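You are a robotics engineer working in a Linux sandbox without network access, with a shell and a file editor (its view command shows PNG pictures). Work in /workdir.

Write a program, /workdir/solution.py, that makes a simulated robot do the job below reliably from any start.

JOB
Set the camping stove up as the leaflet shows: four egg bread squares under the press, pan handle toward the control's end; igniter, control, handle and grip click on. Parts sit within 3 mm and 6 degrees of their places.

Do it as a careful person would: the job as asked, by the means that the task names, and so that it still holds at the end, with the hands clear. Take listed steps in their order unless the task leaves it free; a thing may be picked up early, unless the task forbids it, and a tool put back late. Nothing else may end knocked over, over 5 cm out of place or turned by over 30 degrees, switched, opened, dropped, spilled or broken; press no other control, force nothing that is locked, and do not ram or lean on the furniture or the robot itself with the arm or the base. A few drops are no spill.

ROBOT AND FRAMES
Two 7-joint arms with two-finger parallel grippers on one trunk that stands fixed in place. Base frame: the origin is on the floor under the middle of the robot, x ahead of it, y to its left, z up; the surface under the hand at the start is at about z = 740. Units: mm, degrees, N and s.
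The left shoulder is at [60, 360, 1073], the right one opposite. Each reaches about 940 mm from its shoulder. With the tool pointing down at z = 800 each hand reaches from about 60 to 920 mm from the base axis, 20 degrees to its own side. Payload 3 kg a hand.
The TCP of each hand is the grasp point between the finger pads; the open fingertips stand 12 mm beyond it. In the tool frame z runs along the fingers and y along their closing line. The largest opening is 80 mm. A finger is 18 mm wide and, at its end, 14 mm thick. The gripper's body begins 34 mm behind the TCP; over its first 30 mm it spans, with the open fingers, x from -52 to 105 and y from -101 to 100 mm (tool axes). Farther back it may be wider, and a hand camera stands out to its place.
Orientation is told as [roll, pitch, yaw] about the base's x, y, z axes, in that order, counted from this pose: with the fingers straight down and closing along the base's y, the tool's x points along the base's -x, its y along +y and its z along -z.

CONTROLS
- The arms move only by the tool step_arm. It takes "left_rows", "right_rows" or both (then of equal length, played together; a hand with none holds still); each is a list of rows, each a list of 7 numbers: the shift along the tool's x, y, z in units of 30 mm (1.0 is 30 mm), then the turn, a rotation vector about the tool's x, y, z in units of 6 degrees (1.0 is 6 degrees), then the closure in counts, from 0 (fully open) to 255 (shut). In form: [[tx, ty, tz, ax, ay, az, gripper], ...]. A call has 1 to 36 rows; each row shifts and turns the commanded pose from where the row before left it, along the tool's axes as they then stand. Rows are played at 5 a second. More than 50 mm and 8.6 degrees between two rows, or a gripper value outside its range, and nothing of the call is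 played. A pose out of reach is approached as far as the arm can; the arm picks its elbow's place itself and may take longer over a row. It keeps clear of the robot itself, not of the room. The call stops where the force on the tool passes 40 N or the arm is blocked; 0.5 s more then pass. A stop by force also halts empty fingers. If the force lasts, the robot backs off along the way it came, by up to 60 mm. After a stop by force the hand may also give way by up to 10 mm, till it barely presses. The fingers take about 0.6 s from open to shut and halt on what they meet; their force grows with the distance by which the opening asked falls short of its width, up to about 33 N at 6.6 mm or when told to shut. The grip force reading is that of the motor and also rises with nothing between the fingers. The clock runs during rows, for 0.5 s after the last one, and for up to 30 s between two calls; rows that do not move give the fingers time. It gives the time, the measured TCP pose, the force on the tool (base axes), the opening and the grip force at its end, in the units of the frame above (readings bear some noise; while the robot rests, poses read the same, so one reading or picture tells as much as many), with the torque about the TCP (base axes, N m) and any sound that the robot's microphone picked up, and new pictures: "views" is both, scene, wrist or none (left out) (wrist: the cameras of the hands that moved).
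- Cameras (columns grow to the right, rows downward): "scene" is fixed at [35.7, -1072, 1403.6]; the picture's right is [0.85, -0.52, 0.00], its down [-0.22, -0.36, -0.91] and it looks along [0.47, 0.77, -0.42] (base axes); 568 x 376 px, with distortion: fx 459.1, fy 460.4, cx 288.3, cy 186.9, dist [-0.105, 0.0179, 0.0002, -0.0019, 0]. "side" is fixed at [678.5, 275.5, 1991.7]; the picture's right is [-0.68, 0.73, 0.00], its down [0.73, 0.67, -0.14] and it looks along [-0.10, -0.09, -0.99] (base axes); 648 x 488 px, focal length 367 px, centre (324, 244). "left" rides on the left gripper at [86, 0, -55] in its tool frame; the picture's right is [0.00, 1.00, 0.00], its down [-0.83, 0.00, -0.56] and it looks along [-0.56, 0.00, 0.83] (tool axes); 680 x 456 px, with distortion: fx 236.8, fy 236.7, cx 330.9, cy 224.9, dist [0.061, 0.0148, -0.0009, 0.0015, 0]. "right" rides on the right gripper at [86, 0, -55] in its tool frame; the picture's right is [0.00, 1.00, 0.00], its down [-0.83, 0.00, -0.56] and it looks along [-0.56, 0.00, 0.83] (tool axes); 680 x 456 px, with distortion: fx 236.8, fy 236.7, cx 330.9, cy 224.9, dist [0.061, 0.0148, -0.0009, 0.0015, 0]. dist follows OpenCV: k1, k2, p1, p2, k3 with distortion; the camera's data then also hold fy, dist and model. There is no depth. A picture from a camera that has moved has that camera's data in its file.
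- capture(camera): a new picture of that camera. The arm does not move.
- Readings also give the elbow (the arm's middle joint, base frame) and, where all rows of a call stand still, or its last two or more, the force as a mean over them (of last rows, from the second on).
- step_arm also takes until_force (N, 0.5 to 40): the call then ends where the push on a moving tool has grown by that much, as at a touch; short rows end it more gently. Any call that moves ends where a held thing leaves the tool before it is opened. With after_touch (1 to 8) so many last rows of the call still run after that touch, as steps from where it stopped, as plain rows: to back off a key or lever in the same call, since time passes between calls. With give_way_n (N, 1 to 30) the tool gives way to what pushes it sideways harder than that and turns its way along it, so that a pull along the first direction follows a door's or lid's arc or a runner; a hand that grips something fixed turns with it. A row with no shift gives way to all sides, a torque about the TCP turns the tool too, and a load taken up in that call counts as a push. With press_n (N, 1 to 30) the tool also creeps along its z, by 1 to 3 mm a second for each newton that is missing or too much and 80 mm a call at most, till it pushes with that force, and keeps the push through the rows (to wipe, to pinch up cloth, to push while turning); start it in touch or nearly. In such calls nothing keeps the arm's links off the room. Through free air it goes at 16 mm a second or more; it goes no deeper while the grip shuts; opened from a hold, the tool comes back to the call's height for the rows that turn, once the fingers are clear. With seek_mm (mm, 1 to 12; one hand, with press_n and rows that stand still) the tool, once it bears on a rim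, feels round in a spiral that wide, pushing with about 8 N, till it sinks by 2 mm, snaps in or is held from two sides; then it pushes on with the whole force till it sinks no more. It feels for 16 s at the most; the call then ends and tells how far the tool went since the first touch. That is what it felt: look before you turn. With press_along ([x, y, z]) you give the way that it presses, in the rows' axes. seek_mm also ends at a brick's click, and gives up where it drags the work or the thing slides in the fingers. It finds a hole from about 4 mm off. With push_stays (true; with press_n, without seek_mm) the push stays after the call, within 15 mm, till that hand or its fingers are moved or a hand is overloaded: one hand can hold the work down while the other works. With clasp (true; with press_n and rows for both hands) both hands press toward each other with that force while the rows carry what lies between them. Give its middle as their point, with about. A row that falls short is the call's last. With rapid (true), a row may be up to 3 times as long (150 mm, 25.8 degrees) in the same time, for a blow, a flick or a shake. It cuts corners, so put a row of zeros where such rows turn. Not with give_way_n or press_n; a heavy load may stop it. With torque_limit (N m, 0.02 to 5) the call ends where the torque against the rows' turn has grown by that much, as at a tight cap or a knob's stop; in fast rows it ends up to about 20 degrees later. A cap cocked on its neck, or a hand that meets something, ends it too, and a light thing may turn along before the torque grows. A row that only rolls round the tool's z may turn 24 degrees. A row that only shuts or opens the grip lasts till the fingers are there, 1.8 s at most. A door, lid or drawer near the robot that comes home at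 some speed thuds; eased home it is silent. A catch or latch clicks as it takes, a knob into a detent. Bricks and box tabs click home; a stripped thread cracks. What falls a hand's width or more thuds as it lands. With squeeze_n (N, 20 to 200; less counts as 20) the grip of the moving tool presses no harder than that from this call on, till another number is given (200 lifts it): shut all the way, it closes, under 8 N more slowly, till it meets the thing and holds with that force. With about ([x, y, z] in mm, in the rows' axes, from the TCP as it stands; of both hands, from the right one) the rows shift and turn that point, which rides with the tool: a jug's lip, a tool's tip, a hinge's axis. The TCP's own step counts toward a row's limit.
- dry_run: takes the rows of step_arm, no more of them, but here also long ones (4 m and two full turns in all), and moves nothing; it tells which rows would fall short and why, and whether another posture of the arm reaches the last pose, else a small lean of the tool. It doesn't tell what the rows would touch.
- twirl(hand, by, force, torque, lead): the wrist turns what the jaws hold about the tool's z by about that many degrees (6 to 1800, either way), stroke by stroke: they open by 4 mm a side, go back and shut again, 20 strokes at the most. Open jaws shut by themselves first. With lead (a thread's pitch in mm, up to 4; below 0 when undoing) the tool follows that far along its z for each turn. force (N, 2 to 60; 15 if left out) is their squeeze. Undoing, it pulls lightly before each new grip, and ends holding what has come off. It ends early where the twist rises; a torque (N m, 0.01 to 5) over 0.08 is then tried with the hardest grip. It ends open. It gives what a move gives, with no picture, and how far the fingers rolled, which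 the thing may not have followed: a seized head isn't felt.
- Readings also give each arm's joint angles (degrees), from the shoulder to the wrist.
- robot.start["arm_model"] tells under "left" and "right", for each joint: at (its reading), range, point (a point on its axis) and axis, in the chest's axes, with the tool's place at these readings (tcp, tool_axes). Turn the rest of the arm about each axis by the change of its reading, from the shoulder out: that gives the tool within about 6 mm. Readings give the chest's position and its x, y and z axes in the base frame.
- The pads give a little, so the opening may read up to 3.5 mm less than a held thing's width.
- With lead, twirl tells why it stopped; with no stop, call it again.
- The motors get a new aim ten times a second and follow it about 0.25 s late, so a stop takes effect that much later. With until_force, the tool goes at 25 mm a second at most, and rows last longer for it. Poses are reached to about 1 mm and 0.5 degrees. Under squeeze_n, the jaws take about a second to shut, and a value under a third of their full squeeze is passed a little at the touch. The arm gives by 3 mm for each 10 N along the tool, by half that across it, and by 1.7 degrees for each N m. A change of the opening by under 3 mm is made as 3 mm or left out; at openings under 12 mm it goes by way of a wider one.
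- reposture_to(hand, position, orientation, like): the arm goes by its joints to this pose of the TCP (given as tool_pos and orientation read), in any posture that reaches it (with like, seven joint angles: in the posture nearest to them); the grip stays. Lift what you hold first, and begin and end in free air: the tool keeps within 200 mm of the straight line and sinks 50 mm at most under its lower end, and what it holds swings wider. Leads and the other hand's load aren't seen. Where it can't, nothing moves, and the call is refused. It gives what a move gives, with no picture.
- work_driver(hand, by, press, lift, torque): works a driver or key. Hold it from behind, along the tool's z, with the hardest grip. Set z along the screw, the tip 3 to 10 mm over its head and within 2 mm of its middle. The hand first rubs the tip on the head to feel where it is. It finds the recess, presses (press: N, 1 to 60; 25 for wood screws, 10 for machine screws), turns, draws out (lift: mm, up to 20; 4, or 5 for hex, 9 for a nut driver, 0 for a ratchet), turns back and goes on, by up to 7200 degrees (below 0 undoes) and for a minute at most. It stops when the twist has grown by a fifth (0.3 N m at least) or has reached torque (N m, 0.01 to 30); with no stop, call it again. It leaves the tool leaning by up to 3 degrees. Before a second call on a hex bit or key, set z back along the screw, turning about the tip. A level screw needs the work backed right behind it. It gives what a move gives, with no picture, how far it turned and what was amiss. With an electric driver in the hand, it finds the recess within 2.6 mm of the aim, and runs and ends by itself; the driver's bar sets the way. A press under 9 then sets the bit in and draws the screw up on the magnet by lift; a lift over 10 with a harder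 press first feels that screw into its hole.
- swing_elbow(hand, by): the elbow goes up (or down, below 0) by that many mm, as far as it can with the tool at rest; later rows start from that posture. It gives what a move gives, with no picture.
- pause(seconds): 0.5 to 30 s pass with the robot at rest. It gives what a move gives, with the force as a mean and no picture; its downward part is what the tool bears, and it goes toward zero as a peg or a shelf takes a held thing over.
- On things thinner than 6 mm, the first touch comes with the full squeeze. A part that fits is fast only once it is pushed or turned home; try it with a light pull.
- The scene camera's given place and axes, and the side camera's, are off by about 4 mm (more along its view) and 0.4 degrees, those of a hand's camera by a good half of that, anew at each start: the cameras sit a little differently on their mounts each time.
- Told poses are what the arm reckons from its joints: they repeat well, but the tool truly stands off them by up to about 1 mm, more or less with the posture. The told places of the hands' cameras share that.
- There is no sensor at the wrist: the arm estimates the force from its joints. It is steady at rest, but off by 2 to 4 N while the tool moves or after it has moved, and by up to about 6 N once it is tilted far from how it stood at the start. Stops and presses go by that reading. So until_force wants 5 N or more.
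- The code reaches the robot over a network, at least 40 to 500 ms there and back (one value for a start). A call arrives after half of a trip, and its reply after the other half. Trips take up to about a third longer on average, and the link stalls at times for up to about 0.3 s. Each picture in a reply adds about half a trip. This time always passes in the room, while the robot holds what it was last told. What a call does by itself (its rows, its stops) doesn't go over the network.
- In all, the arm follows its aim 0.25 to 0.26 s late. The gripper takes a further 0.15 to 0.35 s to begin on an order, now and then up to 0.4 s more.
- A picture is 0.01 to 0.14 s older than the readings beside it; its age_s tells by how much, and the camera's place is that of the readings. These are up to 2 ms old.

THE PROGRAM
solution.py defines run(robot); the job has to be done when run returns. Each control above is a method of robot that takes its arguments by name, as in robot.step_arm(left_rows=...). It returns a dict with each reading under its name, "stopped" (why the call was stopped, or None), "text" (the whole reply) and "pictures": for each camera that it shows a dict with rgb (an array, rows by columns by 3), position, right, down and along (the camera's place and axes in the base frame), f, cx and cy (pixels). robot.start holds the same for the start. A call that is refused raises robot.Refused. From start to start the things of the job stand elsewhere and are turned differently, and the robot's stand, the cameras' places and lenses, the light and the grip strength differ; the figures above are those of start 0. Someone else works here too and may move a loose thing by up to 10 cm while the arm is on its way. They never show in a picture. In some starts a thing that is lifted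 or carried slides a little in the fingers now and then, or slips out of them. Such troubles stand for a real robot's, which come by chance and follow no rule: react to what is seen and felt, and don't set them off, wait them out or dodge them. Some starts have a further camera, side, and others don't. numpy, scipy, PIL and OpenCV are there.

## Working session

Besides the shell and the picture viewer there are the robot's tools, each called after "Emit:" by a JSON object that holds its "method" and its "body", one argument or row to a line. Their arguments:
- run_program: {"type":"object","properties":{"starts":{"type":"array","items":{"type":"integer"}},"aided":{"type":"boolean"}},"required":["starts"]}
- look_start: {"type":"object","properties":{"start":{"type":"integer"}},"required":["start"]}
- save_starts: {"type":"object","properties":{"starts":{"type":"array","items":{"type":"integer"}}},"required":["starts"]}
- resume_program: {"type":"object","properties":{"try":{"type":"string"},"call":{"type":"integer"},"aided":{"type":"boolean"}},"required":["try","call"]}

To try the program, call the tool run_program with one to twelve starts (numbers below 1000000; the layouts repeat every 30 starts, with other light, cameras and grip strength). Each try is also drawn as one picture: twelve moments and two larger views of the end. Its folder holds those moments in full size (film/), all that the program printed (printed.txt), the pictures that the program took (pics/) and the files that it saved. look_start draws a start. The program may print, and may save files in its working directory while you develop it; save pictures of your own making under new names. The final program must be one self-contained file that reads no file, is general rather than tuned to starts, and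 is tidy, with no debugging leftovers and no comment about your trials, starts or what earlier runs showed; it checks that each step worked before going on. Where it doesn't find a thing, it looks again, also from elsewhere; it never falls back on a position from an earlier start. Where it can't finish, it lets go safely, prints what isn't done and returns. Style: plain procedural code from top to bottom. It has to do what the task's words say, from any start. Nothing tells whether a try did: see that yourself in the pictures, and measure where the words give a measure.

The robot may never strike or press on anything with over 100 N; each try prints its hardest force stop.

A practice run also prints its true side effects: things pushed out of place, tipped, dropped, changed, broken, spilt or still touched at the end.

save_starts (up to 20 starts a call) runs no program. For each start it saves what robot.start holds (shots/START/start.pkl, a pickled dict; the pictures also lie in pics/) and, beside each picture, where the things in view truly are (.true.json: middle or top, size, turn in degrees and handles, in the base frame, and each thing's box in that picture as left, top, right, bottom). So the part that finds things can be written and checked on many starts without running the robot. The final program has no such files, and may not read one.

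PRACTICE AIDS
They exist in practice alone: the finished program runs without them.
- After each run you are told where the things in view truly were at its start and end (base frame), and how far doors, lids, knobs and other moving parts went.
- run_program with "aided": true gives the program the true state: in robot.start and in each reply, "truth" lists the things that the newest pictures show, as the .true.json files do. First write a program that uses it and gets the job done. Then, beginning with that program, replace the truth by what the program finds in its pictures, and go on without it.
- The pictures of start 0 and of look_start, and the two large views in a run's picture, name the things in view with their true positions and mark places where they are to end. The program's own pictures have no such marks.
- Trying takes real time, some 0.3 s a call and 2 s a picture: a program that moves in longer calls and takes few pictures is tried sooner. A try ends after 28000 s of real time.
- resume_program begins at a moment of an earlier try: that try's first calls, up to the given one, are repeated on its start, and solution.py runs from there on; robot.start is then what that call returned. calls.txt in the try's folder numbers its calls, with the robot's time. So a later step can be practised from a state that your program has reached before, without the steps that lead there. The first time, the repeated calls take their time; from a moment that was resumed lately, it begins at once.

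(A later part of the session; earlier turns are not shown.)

View /workdir/tmp/a.png

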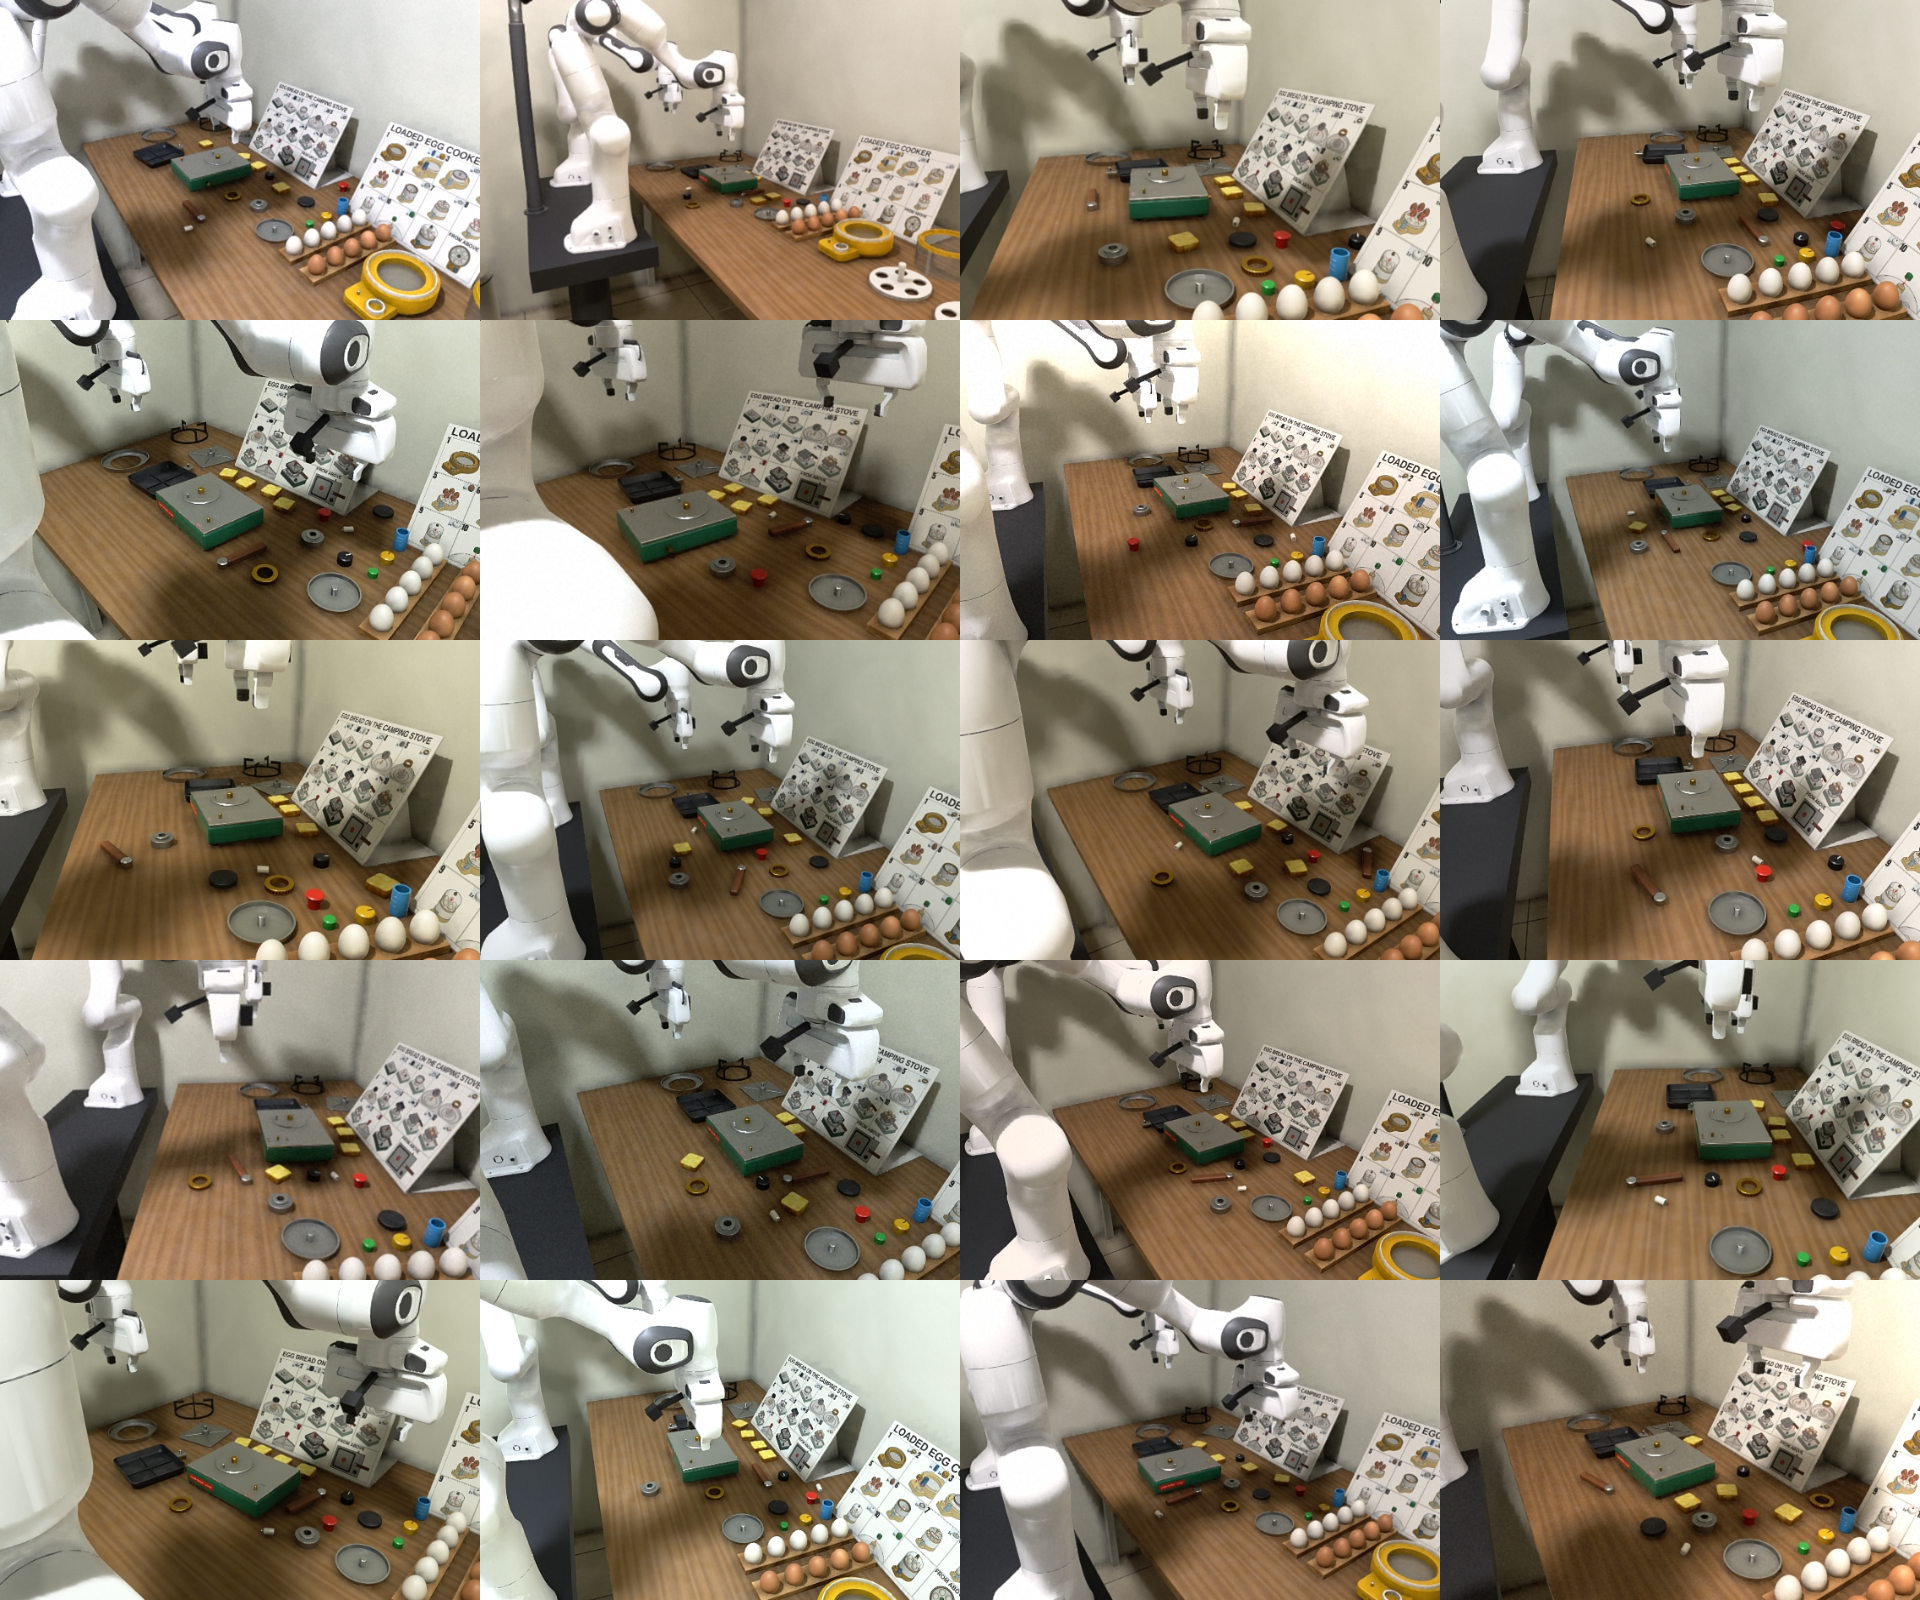

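View /workdir/tmp/b.png

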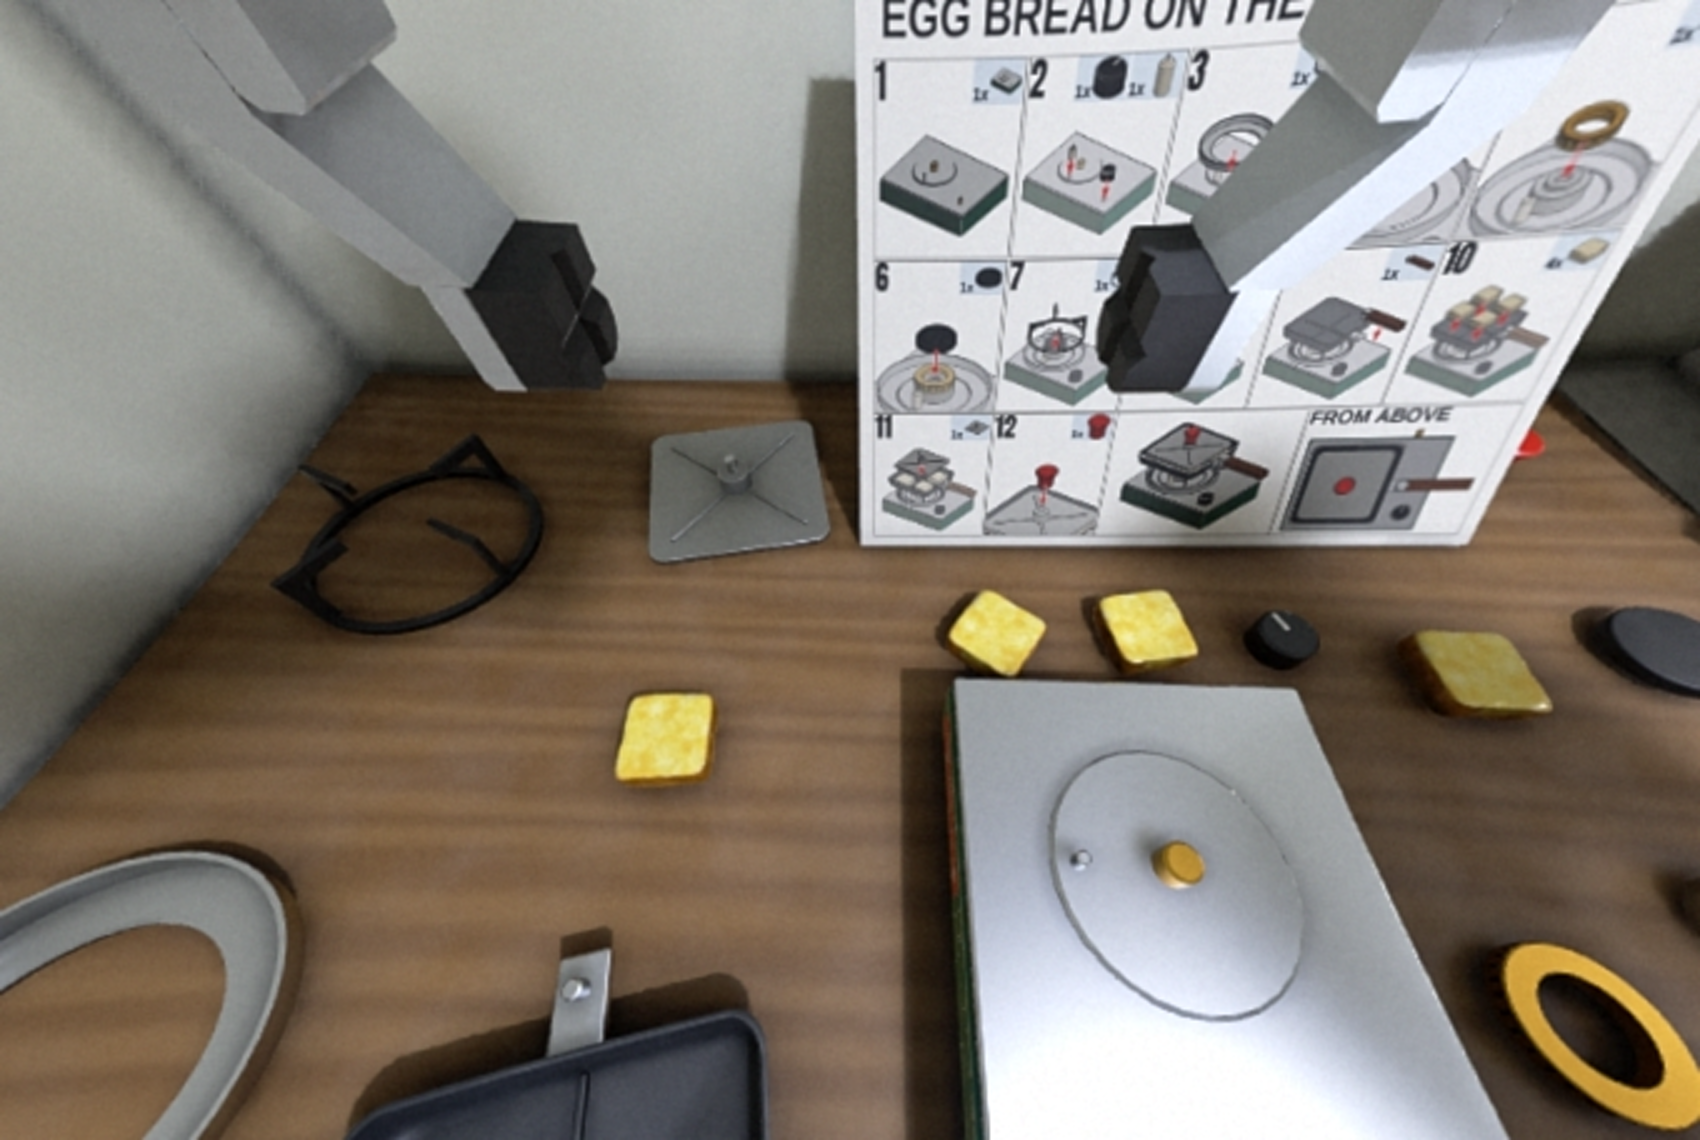

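```bash
cd /workdir; mkdir -p dev; cat > dev/lib0.py <<'E'
import numpy as np, cv2, pickle
from scipy.spatial.transform import Rotation as Rot
R0=np.diag([-1.,1.,-1.])
CAM=np.array([86.,0,-55])
def rpy(r=0,p=0,y=0): return Rot.from_euler('xyz',[r,p,y],degrees=True).as_matrix()@R0
S={}
def note(r):
    S['r']=r
    return r
def pose(h):
    r=S['r']; return np.array(r[h+'_tool_pos'],float), rpy(*r[h+'_orientation'])
def rows_to(p0,Ra,p1,Rb,g,step=40,turn=8):
    rv=Rot.from_matrix(Ra.T@Rb).as_rotvec()
    n=int(max(1,np.ceil(np.linalg.norm(p1-p0)/step),np.ceil(np.degrees(np.linalg.norm(rv))/turn)))
    rows=[];R=Ra
    for i in range(n):
        rows.append([*map(float,R.T@(p1-p0)/n/30),*map(float,np.degrees(rv)/n/6),g])
        R=R@Rot.from_rotvec(rv/n).as_matrix()
    return rows
def move(h,p,R,g=None,step=40,**kw):
    if g is not None: S['g'+h]=g
    g=S.get('g'+h,0)
    p0,Ra=pose(h)
    rows=rows_to(p0,Ra,np.array(p,float),R,g,step)
    for i in range(0,len(rows),36):
        r=note(S['robot'].step_arm(**{h+'_rows':rows[i:i+36]},**kw))
        if r['stopped']: print('STOP',r['stopped'])
    p1,Rb=pose(h)
    e=np.linalg.norm(p1-p)
    if e>1.5: print('off',h,np.round(p1-p,1),round(np.degrees(Rot.from_matrix(Rb.T@R).magnitude()),1),r[h+'_joint angles'])
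    return r
def snap(h,name):
    r=S['robot'].capture(camera=h)
    pic=dict(r['pictures'][h]); 
    if h in('left','right'):
        pic['tool']=pose(h)
    pic['truth']=r.get('truth')
    pickle.dump(pic,open(name+'.pkl','wb'))
    return pic
def camat(h,c,R,**kw): return move(h,np.array(c,float)-R@CAM,R,**kw)
E
cat dev/lib0.py > solution.py; cat >> solution.py <<'E'
def run(robot):
    S['robot']=robot; note(robot.start)
    print(robot.start.keys())
    move('right',[450,-400,1050],rpy())
    R=rpy(0,-22,0)
    r=camat('left',[690,0,1020],R); print(r['text'])
    snap('left','leaf0')
    for i,(x,y,z) in enumerate([(790,120,1040),(790,0,1040),(790,-120,1040),(760,-120,960),(760,0,960),(760,120,960),(735,120,900),(735,0,900),(735,-120,900)]):
        camat('left',[x,y,z],R); snap('left',f'leaf{i+1}')
    print(robot.capture(camera='left')['text'])
    print(robot.dry_run(left_rows=[[0,0,-3,0,0,0,0],[0,30,0,0,0,0,0]]))
E
```

```text
(no output)
```

Emit:
{"method": "run_program", "body": {
  "starts": [0],
  "aided": true
}}

```text
start 0: the program ran to its end; ended at 18 s after 23 calls; force stops 0; side effects: none; picture: runs/002_start0/film.png
truly, at the start (base frame, mm): camping stove middle [602.0, 65.0, 778.0], turned 179.0 degrees; drip bowl middle [574.0, 537.0, 747.0], turned -92.0 degrees; burner base middle [627.0, -206.0, 751.0], turned 85.0 degrees; flame ring middle [591.0, -105.0, 745.0], turned -22.0 degrees; flame cover middle [770.0, -264.0, 747.0], turned 65.0 degrees; pot stand middle [854.0, 519.0, 763.0], turned -160.0 degrees; griddle pan middle [508.0, 315.0, 756.0], turned 10.0 degrees; egg bread square middle [706.0, 320.0, 749.0], turned -178.0 degrees; egg bread square middle [773.0, 121.0, 749.0], turned -127.0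 degrees; egg bread square middle [778.0, 25.0, 749.0], turned -80.0 degrees; egg bread square middle [752.0, -153.0, 749.0], turned -91.0 degrees; bread press middle [911.0, 309.0, 757.0], turned -170.0 degrees; igniter middle [389.0, -196.0, 747.0], turned -2.0 degrees; gas control middle [773.0, -58.0, 750.0], turned -67.0 degrees; griddle handle middle [441.0, -125.0, 748.0], turned 91.0 degrees; press grip middle [934.0, -266.0, 753.0], turned -136.0 degrees
truly, at the end (base frame, mm): camping stove middle [602.0, 65.0, 778.0], turned 179.0 degrees; drip bowl middle [574.0, 537.0, 747.0], turned -92.0 degrees; burner base middle [627.0, -206.0, 751.0], turned 85.0 degrees; flame ring middle [591.0, -105.0, 745.0], turned -22.0 degrees; flame cover middle [770.0, -264.0, 747.0], turned 65.0 degrees; pot stand middle [854.0, 519.0, 763.0], turned -160.0 degrees; griddle pan middle [508.0, 315.0, 756.0], turned 10.0 degrees; egg bread square middle [706.0, 320.0, 749.0], turned -178.0 degrees; egg bread square middle [773.0, 121.0, 749.0], turned -127.0 degrees; egg bread square middle [778.0, 25.0, 749.0], turned -80.0 degrees; egg bread square middle [752.0, -153.0, 749.0], turned -91.0 degrees; bread press middle [911.0, 309.0, 757.0], turned -170.0 degrees; igniter middle [389.0, -196.0, 747.0], turned -2.0 degrees; gas control middle [773.0, -58.0, 750.0], turned -67.0 degrees; griddle handle middle [441.0, -125.0, 748.0], turned 91.0 degrees; press grip middle [934.0, -266.0, 753.0], turned -136.0 degrees
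ches the last pose from here)', 'left hand would fall short': 'row 2 (row 2: the arm is stretched; short by 57.0 mm and 0.0 degrees; no clear posture reaches the last pose from here)', 'truth': [{'name': 'camping stove', 'centre': [602.0, 65.0, 778.0], 'size': [240.0, 194.0, 76.0], 'yaw': 179.0, 'tilt': 0, 'foot_top_z': [740.0, 816.0]}, {'name': 'drip bowl', 'centre': [574.0, 537.0, 747.0], 'size': [160.0, 160.0, 15.0], 'yaw': -92.0, 'tilt': 0, 'foot_top_z': [740.0, 755.0]}, {'name': 'burner base', 'centre': [627.0, -206.0, 751.0], 'size': [54.0, 54.0, 23.0], 'yaw': 85.0, 'tilt': 0, 'foot_top_z': [740.0, 763.0]}, {'name': 'flame ring', 'centre': [591.0, -105.0, 745.0], 'size': [56.0, 56.0, 11.0], 'yaw': -22.0, 'tilt': 0, 'foot_top_z': [740.0, 751.0]}, {'name': 'flame cover', 'centre': [770.0, -264.0, 747.0], 'size': [56.0, 56.0, 14.0], 'yaw': 65.0, 'tilt': 0, 'foot_top_z': [740.0, 754.0]}, {'name': 'pot stand', 'centre': [854.0, 519.0, 763.0], 'size': [147.0, 147.0, 47.0], 'yaw': -160.0, 'tilt': 0, 'foot_top_z': [740.0, 787.0]}, {'name': 'griddle pan', 'centre': [508.0, 315.0, 756.0], 'size': [193.0, 160.0, 33.0], 'yaw': 10.0, 'tilt': 0, 'foot_top_z': [740.0, 773.0]}, {'name': 'egg bread square', 'centre': [706.0, 320.0, 749.0], 'size': [49.0, 49.0, 18.0], 'yaw': -178.0, 'tilt': 0, 'foot_top_z': [740.0, 758.0]}, {'name': 'egg bread square', 'centre': [773.0, 121.0, 749.0], 'size': [49.0, 49.0, 18.0], 'yaw': -127.0, 'tilt': 0, 'foot_top_z': [740.0, 758.0]}, {'name': 'egg bread square', 'centre': [778.0, 25.0, 749.0], 'size': [49.0, 49.0, 18.0], 'yaw': -80.0, 'tilt': 0, 'foot_top_z': [740.0, 758.0]}, {'name': 'egg bread square', 'centre': [752.0, -153.0, 749.0], 'size': [49.0, 49.0, 18.0], 'yaw': -91.0, 'tilt': 0, 'foot_top_z': [740.0, 758.0]}, {'name': 'bread press', 'centre':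 [911.0, 309.0, 757.0], 'size': [132.0, 132.0, 34.0], 'yaw': -170.0, 'tilt': 0, 'foot_top_z': [740.0, 774.0]}, {'name': 'igniter', 'centre': [389.0, -196.0, 747.0], 'size': [14.0, 14.0, 24.0], 'yaw': -2.0, 'tilt': 90, 'foot_top_z': [740.0, 754.0]}, {'name': 'gas control', 'centre': [773.0, -58.0, 750.0], 'size': [34.0, 34.0, 20.0], 'yaw': -67.0, 'tilt': 0, 'foot_top_z': [740.0, 760.0]}, {'name': 'griddle handle', 'centre': [441.0, -125.0, 748.0], 'size': [127.0, 24.0, 17.0], 'yaw': 91.0, 'tilt': 0, 'foot_top_z': [740.0, 757.0]}, {'name': 'press grip', 'centre': [934.0, -266.0, 753.0], 'size': [34.0, 34.0, 26.0], 'yaw': -136.0, 'tilt': 0, 'foot_top_z': [740.0, 766.0]}], 'pictures': {}}
```

```bash
cd /workdir; ls runs/002_start0 runs/002_start0/*/ | head -70; head -c 2500 runs/002_start0/printed.txt; cat runs/002_start0/calls.txt | head -8
```

```text
runs/002_start0:
calls.txt
film
film.png
leaf0.pkl
leaf1.pkl
leaf2.pkl
leaf3.pkl
leaf4.pkl
leaf5.pkl
leaf6.pkl
leaf7.pkl
leaf8.pkl
leaf9.pkl
pics
printed.txt
solution.py

runs/002_start0/film/:
00_0s.png
01_0s.png
02_7s.png
03_7s.png
04_7s.png
05_12s.png
06_12s.png
07_17s.png
08_17s.png
09_17s.png
10_18s.png
11_18s.png

runs/002_start0/pics/:
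000_left.json
000_left.png
000_right.json
000_right.png
000_scene.json
000_scene.png
000_side.json
000_side.png
003_left.json
003_left.png
006_left.json
006_left.png
008_left.json
008_left.png
010_left.json
010_left.png
012_left.json
012_left.png
015_left.json
015_left.png
017_left.json
017_left.png
019_left.json
019_left.png
021_left.json
021_left.png
024_left.json
024_left.png
025_left.json
025_left.png
dict_keys(['stopped', 'text', 't', 'left_tool_pos', 'left_orientation', 'left_force', 'left_wrist_torque', 'left_finger_gap', 'left_grasp_force', 'left_joint angles', 'left_elbow', 'right_tool_pos', 'right_orientation', 'right_force', 'right_wrist_torque', 'right_finger_gap', 'right_grasp_force', 'right_joint angles', 'right_elbow', 'chest position', 'chest axes', 'truth', 'pictures', 'arm_model'])
t: 4.9
left_tool_pos: [790.5, 0.9, 1001.9]
left_orientation: [0.0, -22.1, 0.0]
left_force: [0.9, 1.2, 2.1]
left_wrist_torque: [-0.18, 0.02, 0.04]
left_finger_gap: 79.9
left_grasp_force: 0.0
left_joint angles: [25.8, 43.6, 2.8, 70.0, -16.3, 47.7, 36.6]
left_elbow: [308.0, 236.0, 1245.1]
right_tool_pos: [450.5, -399.0, 1050.5]
right_orientation: [0.0, 0.1, 0.0]
right_force: [0.1, 0.3, -0.5]
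right_wrist_torque: [-0.09, 0.1, 0.03]
right_finger_gap: 79.9
right_grasp_force: 0.1
right_joint angles: [2.2, -26.1, -7.6, 148.2, -4.0, 57.9, -2.5]
right_elbow: [-5.0, -373.3, 1392.8]
left joints allow a turn about the tool's z of: [260.0, -100.0]
chest position: [0.0, -0.1, 1073.1]
chest axes: [[1.0, 0.0, 0.0], [0.0, 1.0, 0.0], [0.0, 0.0, 1.0]]
off left [ -1.2 108.4  -1.1] 0.2 [17.0, 64.7, 3.6, 30.3, -11.0, 64.4, 20.8]
off left [ -3.2 220.2  -1.4] 0.1 [18.0, 67.1, 2.9, 26.1, -10.4, 66.2, 21.1]
off left [ 23.2 210.5  74.5] 0.2 [20.5, 70.3, -4.5, 20.9, -3.1, 68.1, 20.4]
off left [ 3.6 23.5 18.5] 0.1 [25.8, 72.1, -5.5, 25.7, -4.2, 62.3, 26.3]
off left [-0.3 85.5 -0.9] 0.3 [31.6, 77.9, -10.3, 26.6, -1.2, 56.8, 31.7]
taken
{'stopped': None, 'text': 'left hand would fall short: row 2 (row 2: the arm is stretched; short by 57.0 mm and 0.0 degrees; no clear posture reaches the last pose from here)', 'left hand would fall short': 'row 2 (row 2: the arm is stretched; short by 57.0 mm and 0.0 degrees; no clear posture reaches the last pose from here)', 'truth': [{'name': 'camping stove', 'centre': [602.0, 65.0, 778.0], 'size': [240.0, 194.0, 76.0], 'yaw': 179.0, 'tilt': 0, 'foot_top_z': [740.0, 816.0]}, {'name': 'drip bowl', 'centre': [574.0, 537.0, 747.0], 'size': [160.0, 160.0, 15.0], 'yaw': -92.0, 'tilt': 0, 'foot_top_z': [740.0, 755.0]}, {'name': 'burner base', 'centre': [627.0, -206.0, 751.0], 'size': [54.0, 54.0, 23.0], 'yaw': 85.0, 'tilt': 0, 'foot_top_z': [740.0, 763.0]}, {'name': 'flame ring', 'centre': [591.0, -105.0, 745.0], 'size': [56.0, 56.0, 11.0], 'yaw': -22.0, 'tilt': 0, 'foot_top_z': [740.0, 751.0]}, {'name': 'flame cover', 'centre': [770.0, -264.0, 747.0], 'size': [561 2.4 s step_arm
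2 4.9 s step_arm
3 5.0 s capture
4 6.6 s step_arm
5 6.7 s capture
6 8.3 s step_arm
7 8.4 s capture
8 9.3 s step_arm
```

```bash
cd /workdir; cat > dev/mont.py <<'E'
import sys,pickle,cv2,numpy as np
# usage: mont.py out cols scale files...
out,cols,sc=sys.argv[1],int(sys.argv[2]),float(sys.argv[3])
ims=[]
for f in sys.argv[4:]:
    im=pickle.load(open(f,'rb'))['rgb'][:,:,::-1] if f.endswith('.pkl') else cv2.imread(f)
    if im.shape[:2]==(456,680): im=im[::-1,::-1]
    im=cv2.resize(im,(int(680*sc),int(456*sc)),interpolation=cv2.INTER_CUBIC)
    cv2.putText(im,f.split('/')[-1][:-4],(5,20),0,0.6,(0,0,255),2)
    ims.append(im)
while len(ims)%cols: ims.append(ims[0]*0)
cv2.imwrite(out,np.vstack([np.hstack(ims[i:i+cols]) for i in range(0,len(ims),cols)]))
E
python3 dev/mont.py tmp/a.png 2 1.45 runs/002_start0/leaf{0,1,2,5,6,7}.pkl
```

```text
(no output)
```

View /workdir/tmp/a.png

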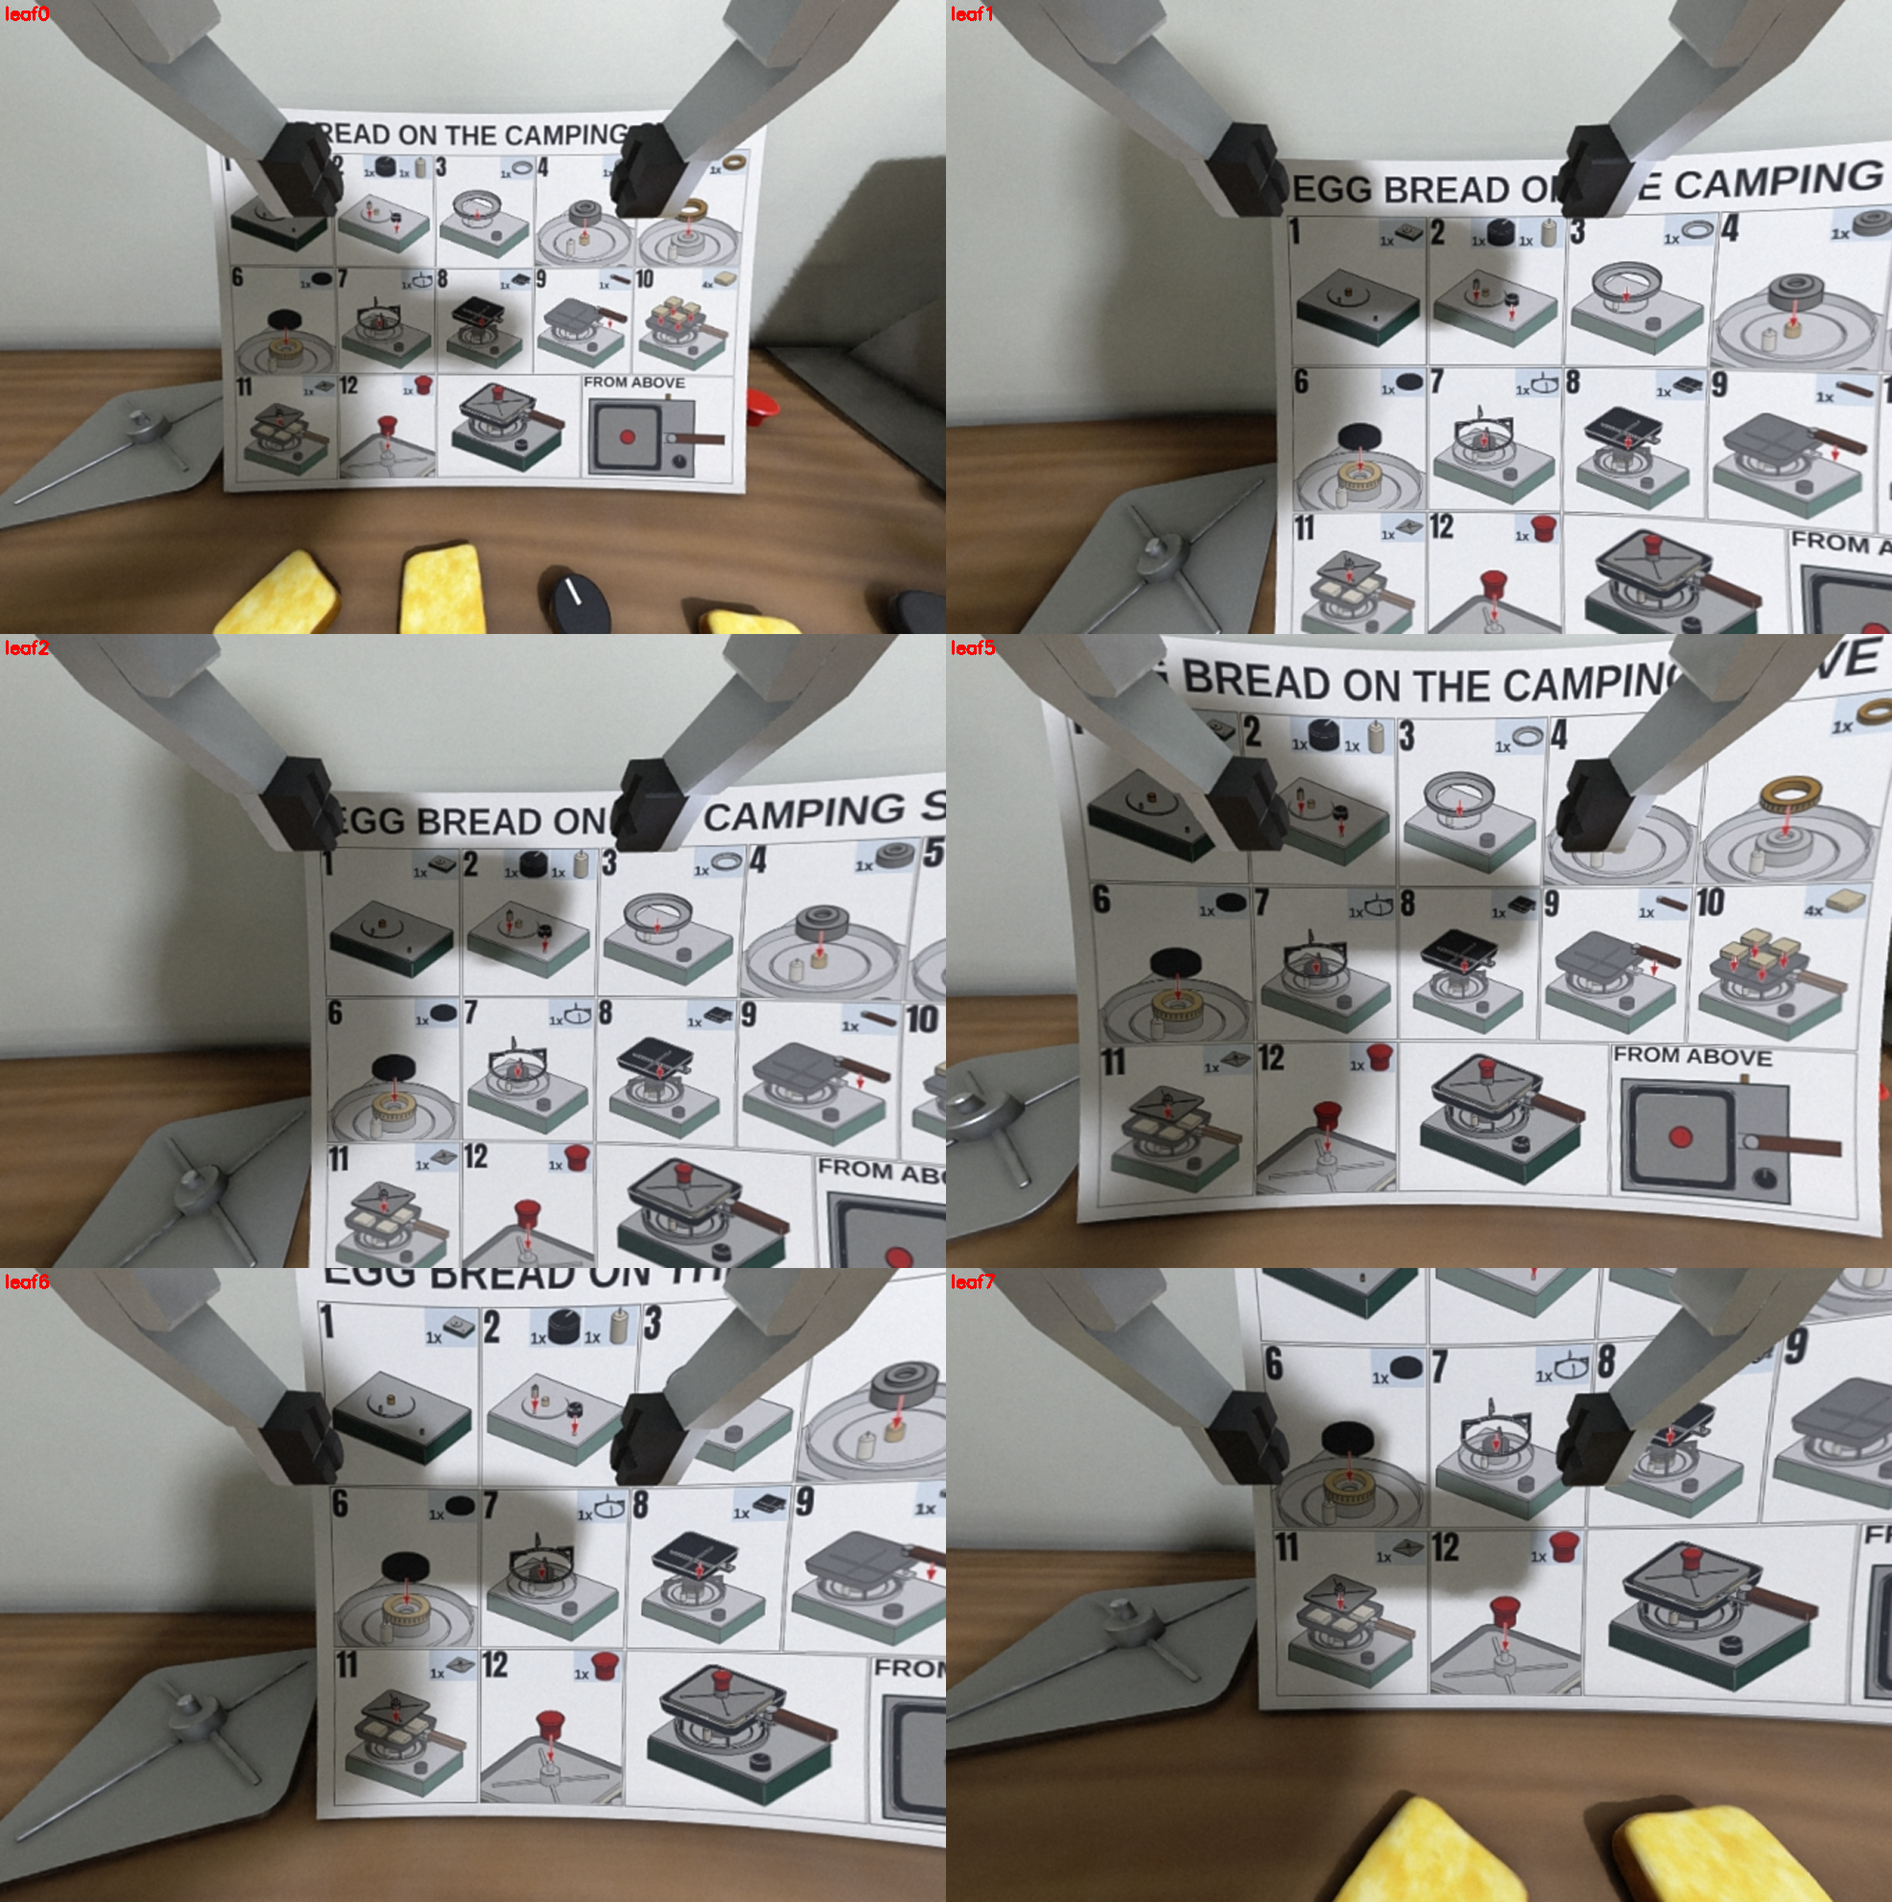

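```bash
cd /workdir; cat > dev/geo.py <<'E'
import numpy as np, cv2, pickle
def Kd(p): return np.array([[p['f'],0,p['cx']],[0,p.get('fy',p['f']),p['cy']],[0,0,1.]]), np.array(p.get('dist',np.zeros(5)),float)
def axes(p): return np.array([p['right'],p['down'],p['along']],float)
def rays(p,uv):
    K,d=Kd(p); uv=np.asarray(uv,float).reshape(-1,1,2)
    n=cv2.undistortPointsIter(uv,K,d,None,None,(3,50,1e-9)).reshape(-1,2)
    return np.c_[n,np.ones(len(n))]@axes(p)
def onz(p,uv,z):
    r=rays(p,uv); c=np.array(p['position']); return c+r*((z-c[2])/r[:,2])[:,None]
def proj(p,X):
    X=np.asarray(X,float); q=(X-np.array(p['position']))@axes(p).T
    K,d=Kd(p); x=q[...,0]/q[...,2]; y=q[...,1]/q[...,2]; r2=x*x+y*y; k=1+d[0]*r2+d[1]*r2*r2
    return np.stack([K[0,0]*(x*k+2*d[2]*x*y+d[3]*(r2+2*x*x))+K[0,2],K[1,1]*(y*k+d[2]*(r2+2*y*y)+2*d[3]*x*y)+K[1,2]],-1)
def tri(obs):
    A=np.zeros((3,3));b=np.zeros(3)
    for p,uv in obs:
        r=rays(p,uv)[0]; r/=np.linalg.norm(r); M=np.eye(3)-np.outer(r,r); A+=M; b+=M@np.array(p['position'])
    return np.linalg.solve(A,b)
def plane(p,o,ex,ey,w,h,res):
    u=(np.arange(int(w/res))+.5)*res-w/2; v=(np.arange(int(h/res))+.5)*res-h/2
    X=np.array(o,float)+u[None,:,None]*np.array(ex,float)+v[:,None,None]*np.array(ey,float)
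    uv=proj(p,X).astype(np.float32)
    return cv2.remap(p['rgb'],uv[...,0],uv[...,1],cv2.INTER_CUBIC)
def L(f): return pickle.load(open(f,'rb'))
E
python3 -c "
import sys; sys.path.insert(0,'dev')
from geo import *
d='runs/002_start0/'
def raw(x,y): return (679-x/960.5*680,455-y/644*456)
a,b,c=L(d+'leaf0.pkl'),L(d+'leaf5.pkl'),L(d+'leaf6.pkl')
print(tri([(a,raw(343,271)),(b,raw(1274-960.5,899-644)),(c,raw(487,1511-1288))]))
print(tri([(a,raw(343,380)),(b,raw(1275-960.5,1058-644)),(c,raw(488,1675-1288))]))
print(tri([(a,raw(442,157)),(b,raw(1418-960.5,732-644)),(c,raw(651,1330-1288))]))
print(tri([(a,raw(227,499)),(b,raw(1094-960.5,1242-644)),(c,raw(322,1846-1288))]))
"
```

```text
[945.17884019 122.62860084 905.1879826 ]
[896.15196627 122.13632115 830.63913578]
[987.30394235  41.00353046 982.00618013]
[850.28491631 212.72037776 747.53220978]
```

```bash
cd /workdir; cat dev/lib0.py > solution.py; cat >> solution.py <<'E'
def lookat(h,t,d,R,name):
    a=R@np.array([-0.56,0,0.83]); dn=R@np.array([-0.83,0,-0.56])
    c=np.array(t,float)-d*a+0.12*d*dn
    p=c-R@CAM
    cur,Rc=pose(h)
    move(h,p,R); snap(h,name)
def up(h,z=930):
    p,R=pose(h); move(h,[p[0],p[1],max(z,p[2])],R)
def run(robot):
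    S['robot']=robot; note(robot.start)
    T={t['name']:t for t in robot.start['truth']}
    move('right',[450,-400,1050],rpy())
    R=rpy(0,-22,0)
    camat('left',[690,82,1020],R)
    camat('left',[821,82,945],R); snap('left','leafA')
    camat('left',[690,82,1020],R)
    D=rpy(0,34,0)
    for n in ['bread press','pot stand','drip bowl','griddle pan']:
        c=np.array(T[n]['centre']); 
        k=n.split()[1]
        move('left',[c[0]-60,c[1],950],rpy())
        if n in('bread press','pot stand'):
            lookat('left',c,160,rpy(0,0,0),k+'_a')
            lookat('left',c,150,rpy(0,-25,0),k+'_b')
            lookat('left',c,190,rpy(0,15,0),k+'_c')
        else:
            lookat('left',c,160,D,k+'_a')
            lookat('left',c,160,rpy(0,0,0),k+'_b')
            lookat('left',c,170,rpy(0,-25,0),k+'_c')
        up('left')
    lookat('left',[595,330,770],125,rpy(0,0,0),'tab_a')
    lookat('left',[595,330,770],130,rpy(0,-20,0),'tab_b')
    up('left')
    lookat('left',[706,320,750],125,rpy(0,0,0),'bread_a')
    up('left')
    lookat('left',[602,65,800],200,D,'stove_a')
    lookat('left',[640,80,800],135,D,'stove_b')
    lookat('left',[640,80,800],135,rpy(),'stove_c')
    lookat('left',[640,80,800],135,rpy(0,-25,0),'stove_d')
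    up('left')
    lookat('left',[520,120,800],135,D,'stove_e')
    lookat('left',[520,120,800],135,rpy(0,-25,0),'stove_f')
    up('left',1000)
    move('left',[500,400,1050],rpy())
    camat('right',[690,-110,1020],R)
    camat('right',[770,-130,875],R); snap('right','leafB')
    camat('right',[690,-110,1020],R)
    for n in ['gas control','flame cover','burner base','flame ring','griddle handle','igniter']:
        c=np.array(T[n]['centre']); 
        k=n.split()[-1]
        move('right',[c[0]-30,c[1],950],rpy())
        lookat('right',c,170 if k in('control','ring') else 130,rpy(0,34 if c[0]<700 else 10,0),k+'_a')
        lookat('right',c,170 if k in('control','ring') else 130,rpy(),k+'_b')
        up('right')
E
```

```text
(no output)
```

Emit:
{"method": "run_program", "body": {
  "starts": [0],
  "aided": true
}}

```text
start 0: the program ran to its end; ended at 122 s after 100 calls; force stops 0; side effects: none; picture: runs/003_start0/film.png
truly, at the start (base frame, mm): camping stove middle [602.0, 65.0, 778.0], turned 179.0 degrees; drip bowl middle [574.0, 537.0, 747.0], turned -92.0 degrees; burner base middle [627.0, -206.0, 751.0], turned 85.0 degrees; flame ring middle [591.0, -105.0, 745.0], turned -22.0 degrees; flame cover middle [770.0, -264.0, 747.0], turned 65.0 degrees; pot stand middle [854.0, 519.0, 763.0], turned -160.0 degrees; griddle pan middle [508.0, 315.0, 756.0], turned 10.0 degrees; egg bread square middle [706.0, 320.0, 749.0], turned -178.0 degrees; egg bread square middle [773.0, 121.0, 749.0], turned -127.0 degrees; egg bread square middle [778.0, 25.0, 749.0], turned -80.0 degrees; egg bread square middle [752.0, -153.0, 749.0], turned -91.0 degrees; bread press middle [911.0, 309.0, 757.0], turned -170.0 degrees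; igniter middle [389.0, -196.0, 747.0], turned -2.0 degrees; gas control middle [773.0, -58.0, 750.0], turned -67.0 degrees; griddle handle middle [441.0, -125.0, 748.0], turned 91.0 degrees; press grip middle [934.0, -266.0, 753.0], turned -136.0 degrees
truly, at the end (base frame, mm): camping stove middle [602.0, 65.0, 778.0], turned 179.0 degrees; drip bowl middle [574.0, 537.0, 747.0], turned -92.0 degrees; burner base middle [627.0, -206.0, 751.0], turned 85.0 degrees; flame ring middle [591.0, -105.0, 745.0], turned -22.0 degrees; flame cover middle [770.0, -264.0, 747.0], turned 65.0 degrees; pot stand middle [854.0, 519.0, 763.0], turned -160.0 degrees; griddle pan middle [508.0, 315.0, 756.0], turned 10.0 degrees; egg bread square middle [706.0, 320.0, 749.0], turned -178.0 degrees; egg bread square middle [773.0, 121.0, 749.0], turned -127.0 degrees; egg bread square middle [778.0, 25.0, 749.0], turned -80.0 degrees; egg bread square middle [752.0, -153.0, 749.0], turned -91.0 degrees; bread press middle [911.0, 309.0, 757.0], turned -170.0 degrees; igniter middle [389.0, -196.0, 747.0], turned -2.0 degrees; gas control middle [773.0, -58.0, 750.0], turned -67.0 degrees; griddle handle middle [441.0, -125.0, 748.0], turned 91.0 degrees; press grip middle [934.0, -266.0, 753.0], turned -136.0 degrees
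off left [-0.3  1.8 -0. ] 0.1 [19.8, 35.7, 2.6, 83.7, -14.5, 40.9, 31.0]
off left [-32.4   0.5  18.5] 0.1 [19.0, 71.7, 2.6, 28.7, -11.3, 59.1, 23.5]
off left [-60.4  -0.4  86.1] 0.1 [2.2, 70.5, 5.1, 26.3, -4.7, 83.3, 4.5]
off left [-33.4   0.7 -20.9] 27.6 [2.8, 74.6, 2.0, 34.3, -3.1, 58.5, 4.4]
off left [-14.7   0.2  18. ] 0.2 [-11.4, 74.9, 0.3, 27.0, -0.5, 78.0, -11.3]
off left [-22.   -0.1 -13.7] 17.7 [-11.5, 74.3, 0.4, 30.1, 0.1, 72.9, -11.3]
off left [-1.7 -0.5 -0.6] 0.0 [-11.4, 71.4, 0.3, 25.4, 0.2, 80.5, -11.2]
off left [ 2.6 -0.1  0.4] 0.1 [-17.4, 0.3, -3.7, 137.9, -0.2, 41.8, -21.0]
off left [ 1.   0.5 -1.8] 0.3 [-110.6, -17.3, 131.8, 147.0, 121.9, 3.2, -96.5]
off left [-0.2 -1.8  0.1] 0.1 [-134.3, -59.6, 128.1, 93.0, 54.7, 56.1, -25.5]
off left [-0.3  1.7 -0.4] 0.3 [-129.5, -49.5, 119.7, 94.1, 46.7, 64.8, -22.4]
off left [-11.6  -4.   22.4] 0.2 [-149.7, -78.6, 139.2, 25.3, 48.9, 114.9, 15.1]
off left [-1.1 -1.   0.8] 0.2 [-79.2, -46.0, 65.2, 137.2, 43.3, 72.0, -38.9]
off right [ 0.3 -1.2  1.6] 0.1 [18.1, 33.8, 1.9, 86.8, -13.1, 39.3, 28.4]
off right [ 0.5  2.1 -0.6] 0.1 [15.8, 61.9, 1.4, 59.8, -11.8, 37.7, 24.4]
off right [-16.3  -0.5  28.4] 2.7 [20.4, 74.9, 6.1, 25.4, -3.3, 86.6, 22.9]
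off right [1.4 0.8 1.2] 0.2 [5.6, 66.7, 2.9, 50.0, -1.3, 73.2, 7.4]
off right [-0.9 -0.6 -1.3] 0.4 [6.0, 53.7, 2.1, 75.7, -2.5, 50.5, 8.8]
off right [ 1.4 -1.1  0.9] 0.1 [10.7, 10.8, 5.2, 123.7, -1.3, 45.6, 16.9]
off right [-0.6  1.4  0.6] 0.2 [19.9, 11.3, 7.4, 123.0, -2.0, 45.9, 28.5]
off right [-1.1  0.9  0.7] 0.1 [28.9, -0.2, 1.0, 142.2, 0.5, 38.3, 29.4]
```

```bash
cd /workdir; python3 -c "
import sys; sys.path.insert(0,'dev')
from geo import *
d='runs/003_start0/'
ey=np.array([-0.55,0,-0.835]); ex=np.array([0,-1,0])
a=plane(L(d+'leafA.pkl'),[921,70,868],ex,ey,260,110,0.16)
b=plane(L(d+'leafB.pkl'),[874,-90,793],ex,ey,260,110,0.16)
cv2.imwrite('tmp/a.png',np.vstack([a,b])[:,:,::-1])
"; python3 dev/mont.py tmp/b.png 3 0.95 runs/003_start0/{stand_a,stand_c,press_a,bowl_a,bowl_b,bowl_c,pan_a,pan_b,pan_c,tab_a,tab_b,bread_a}.pkl
```

```text
(no output)
```

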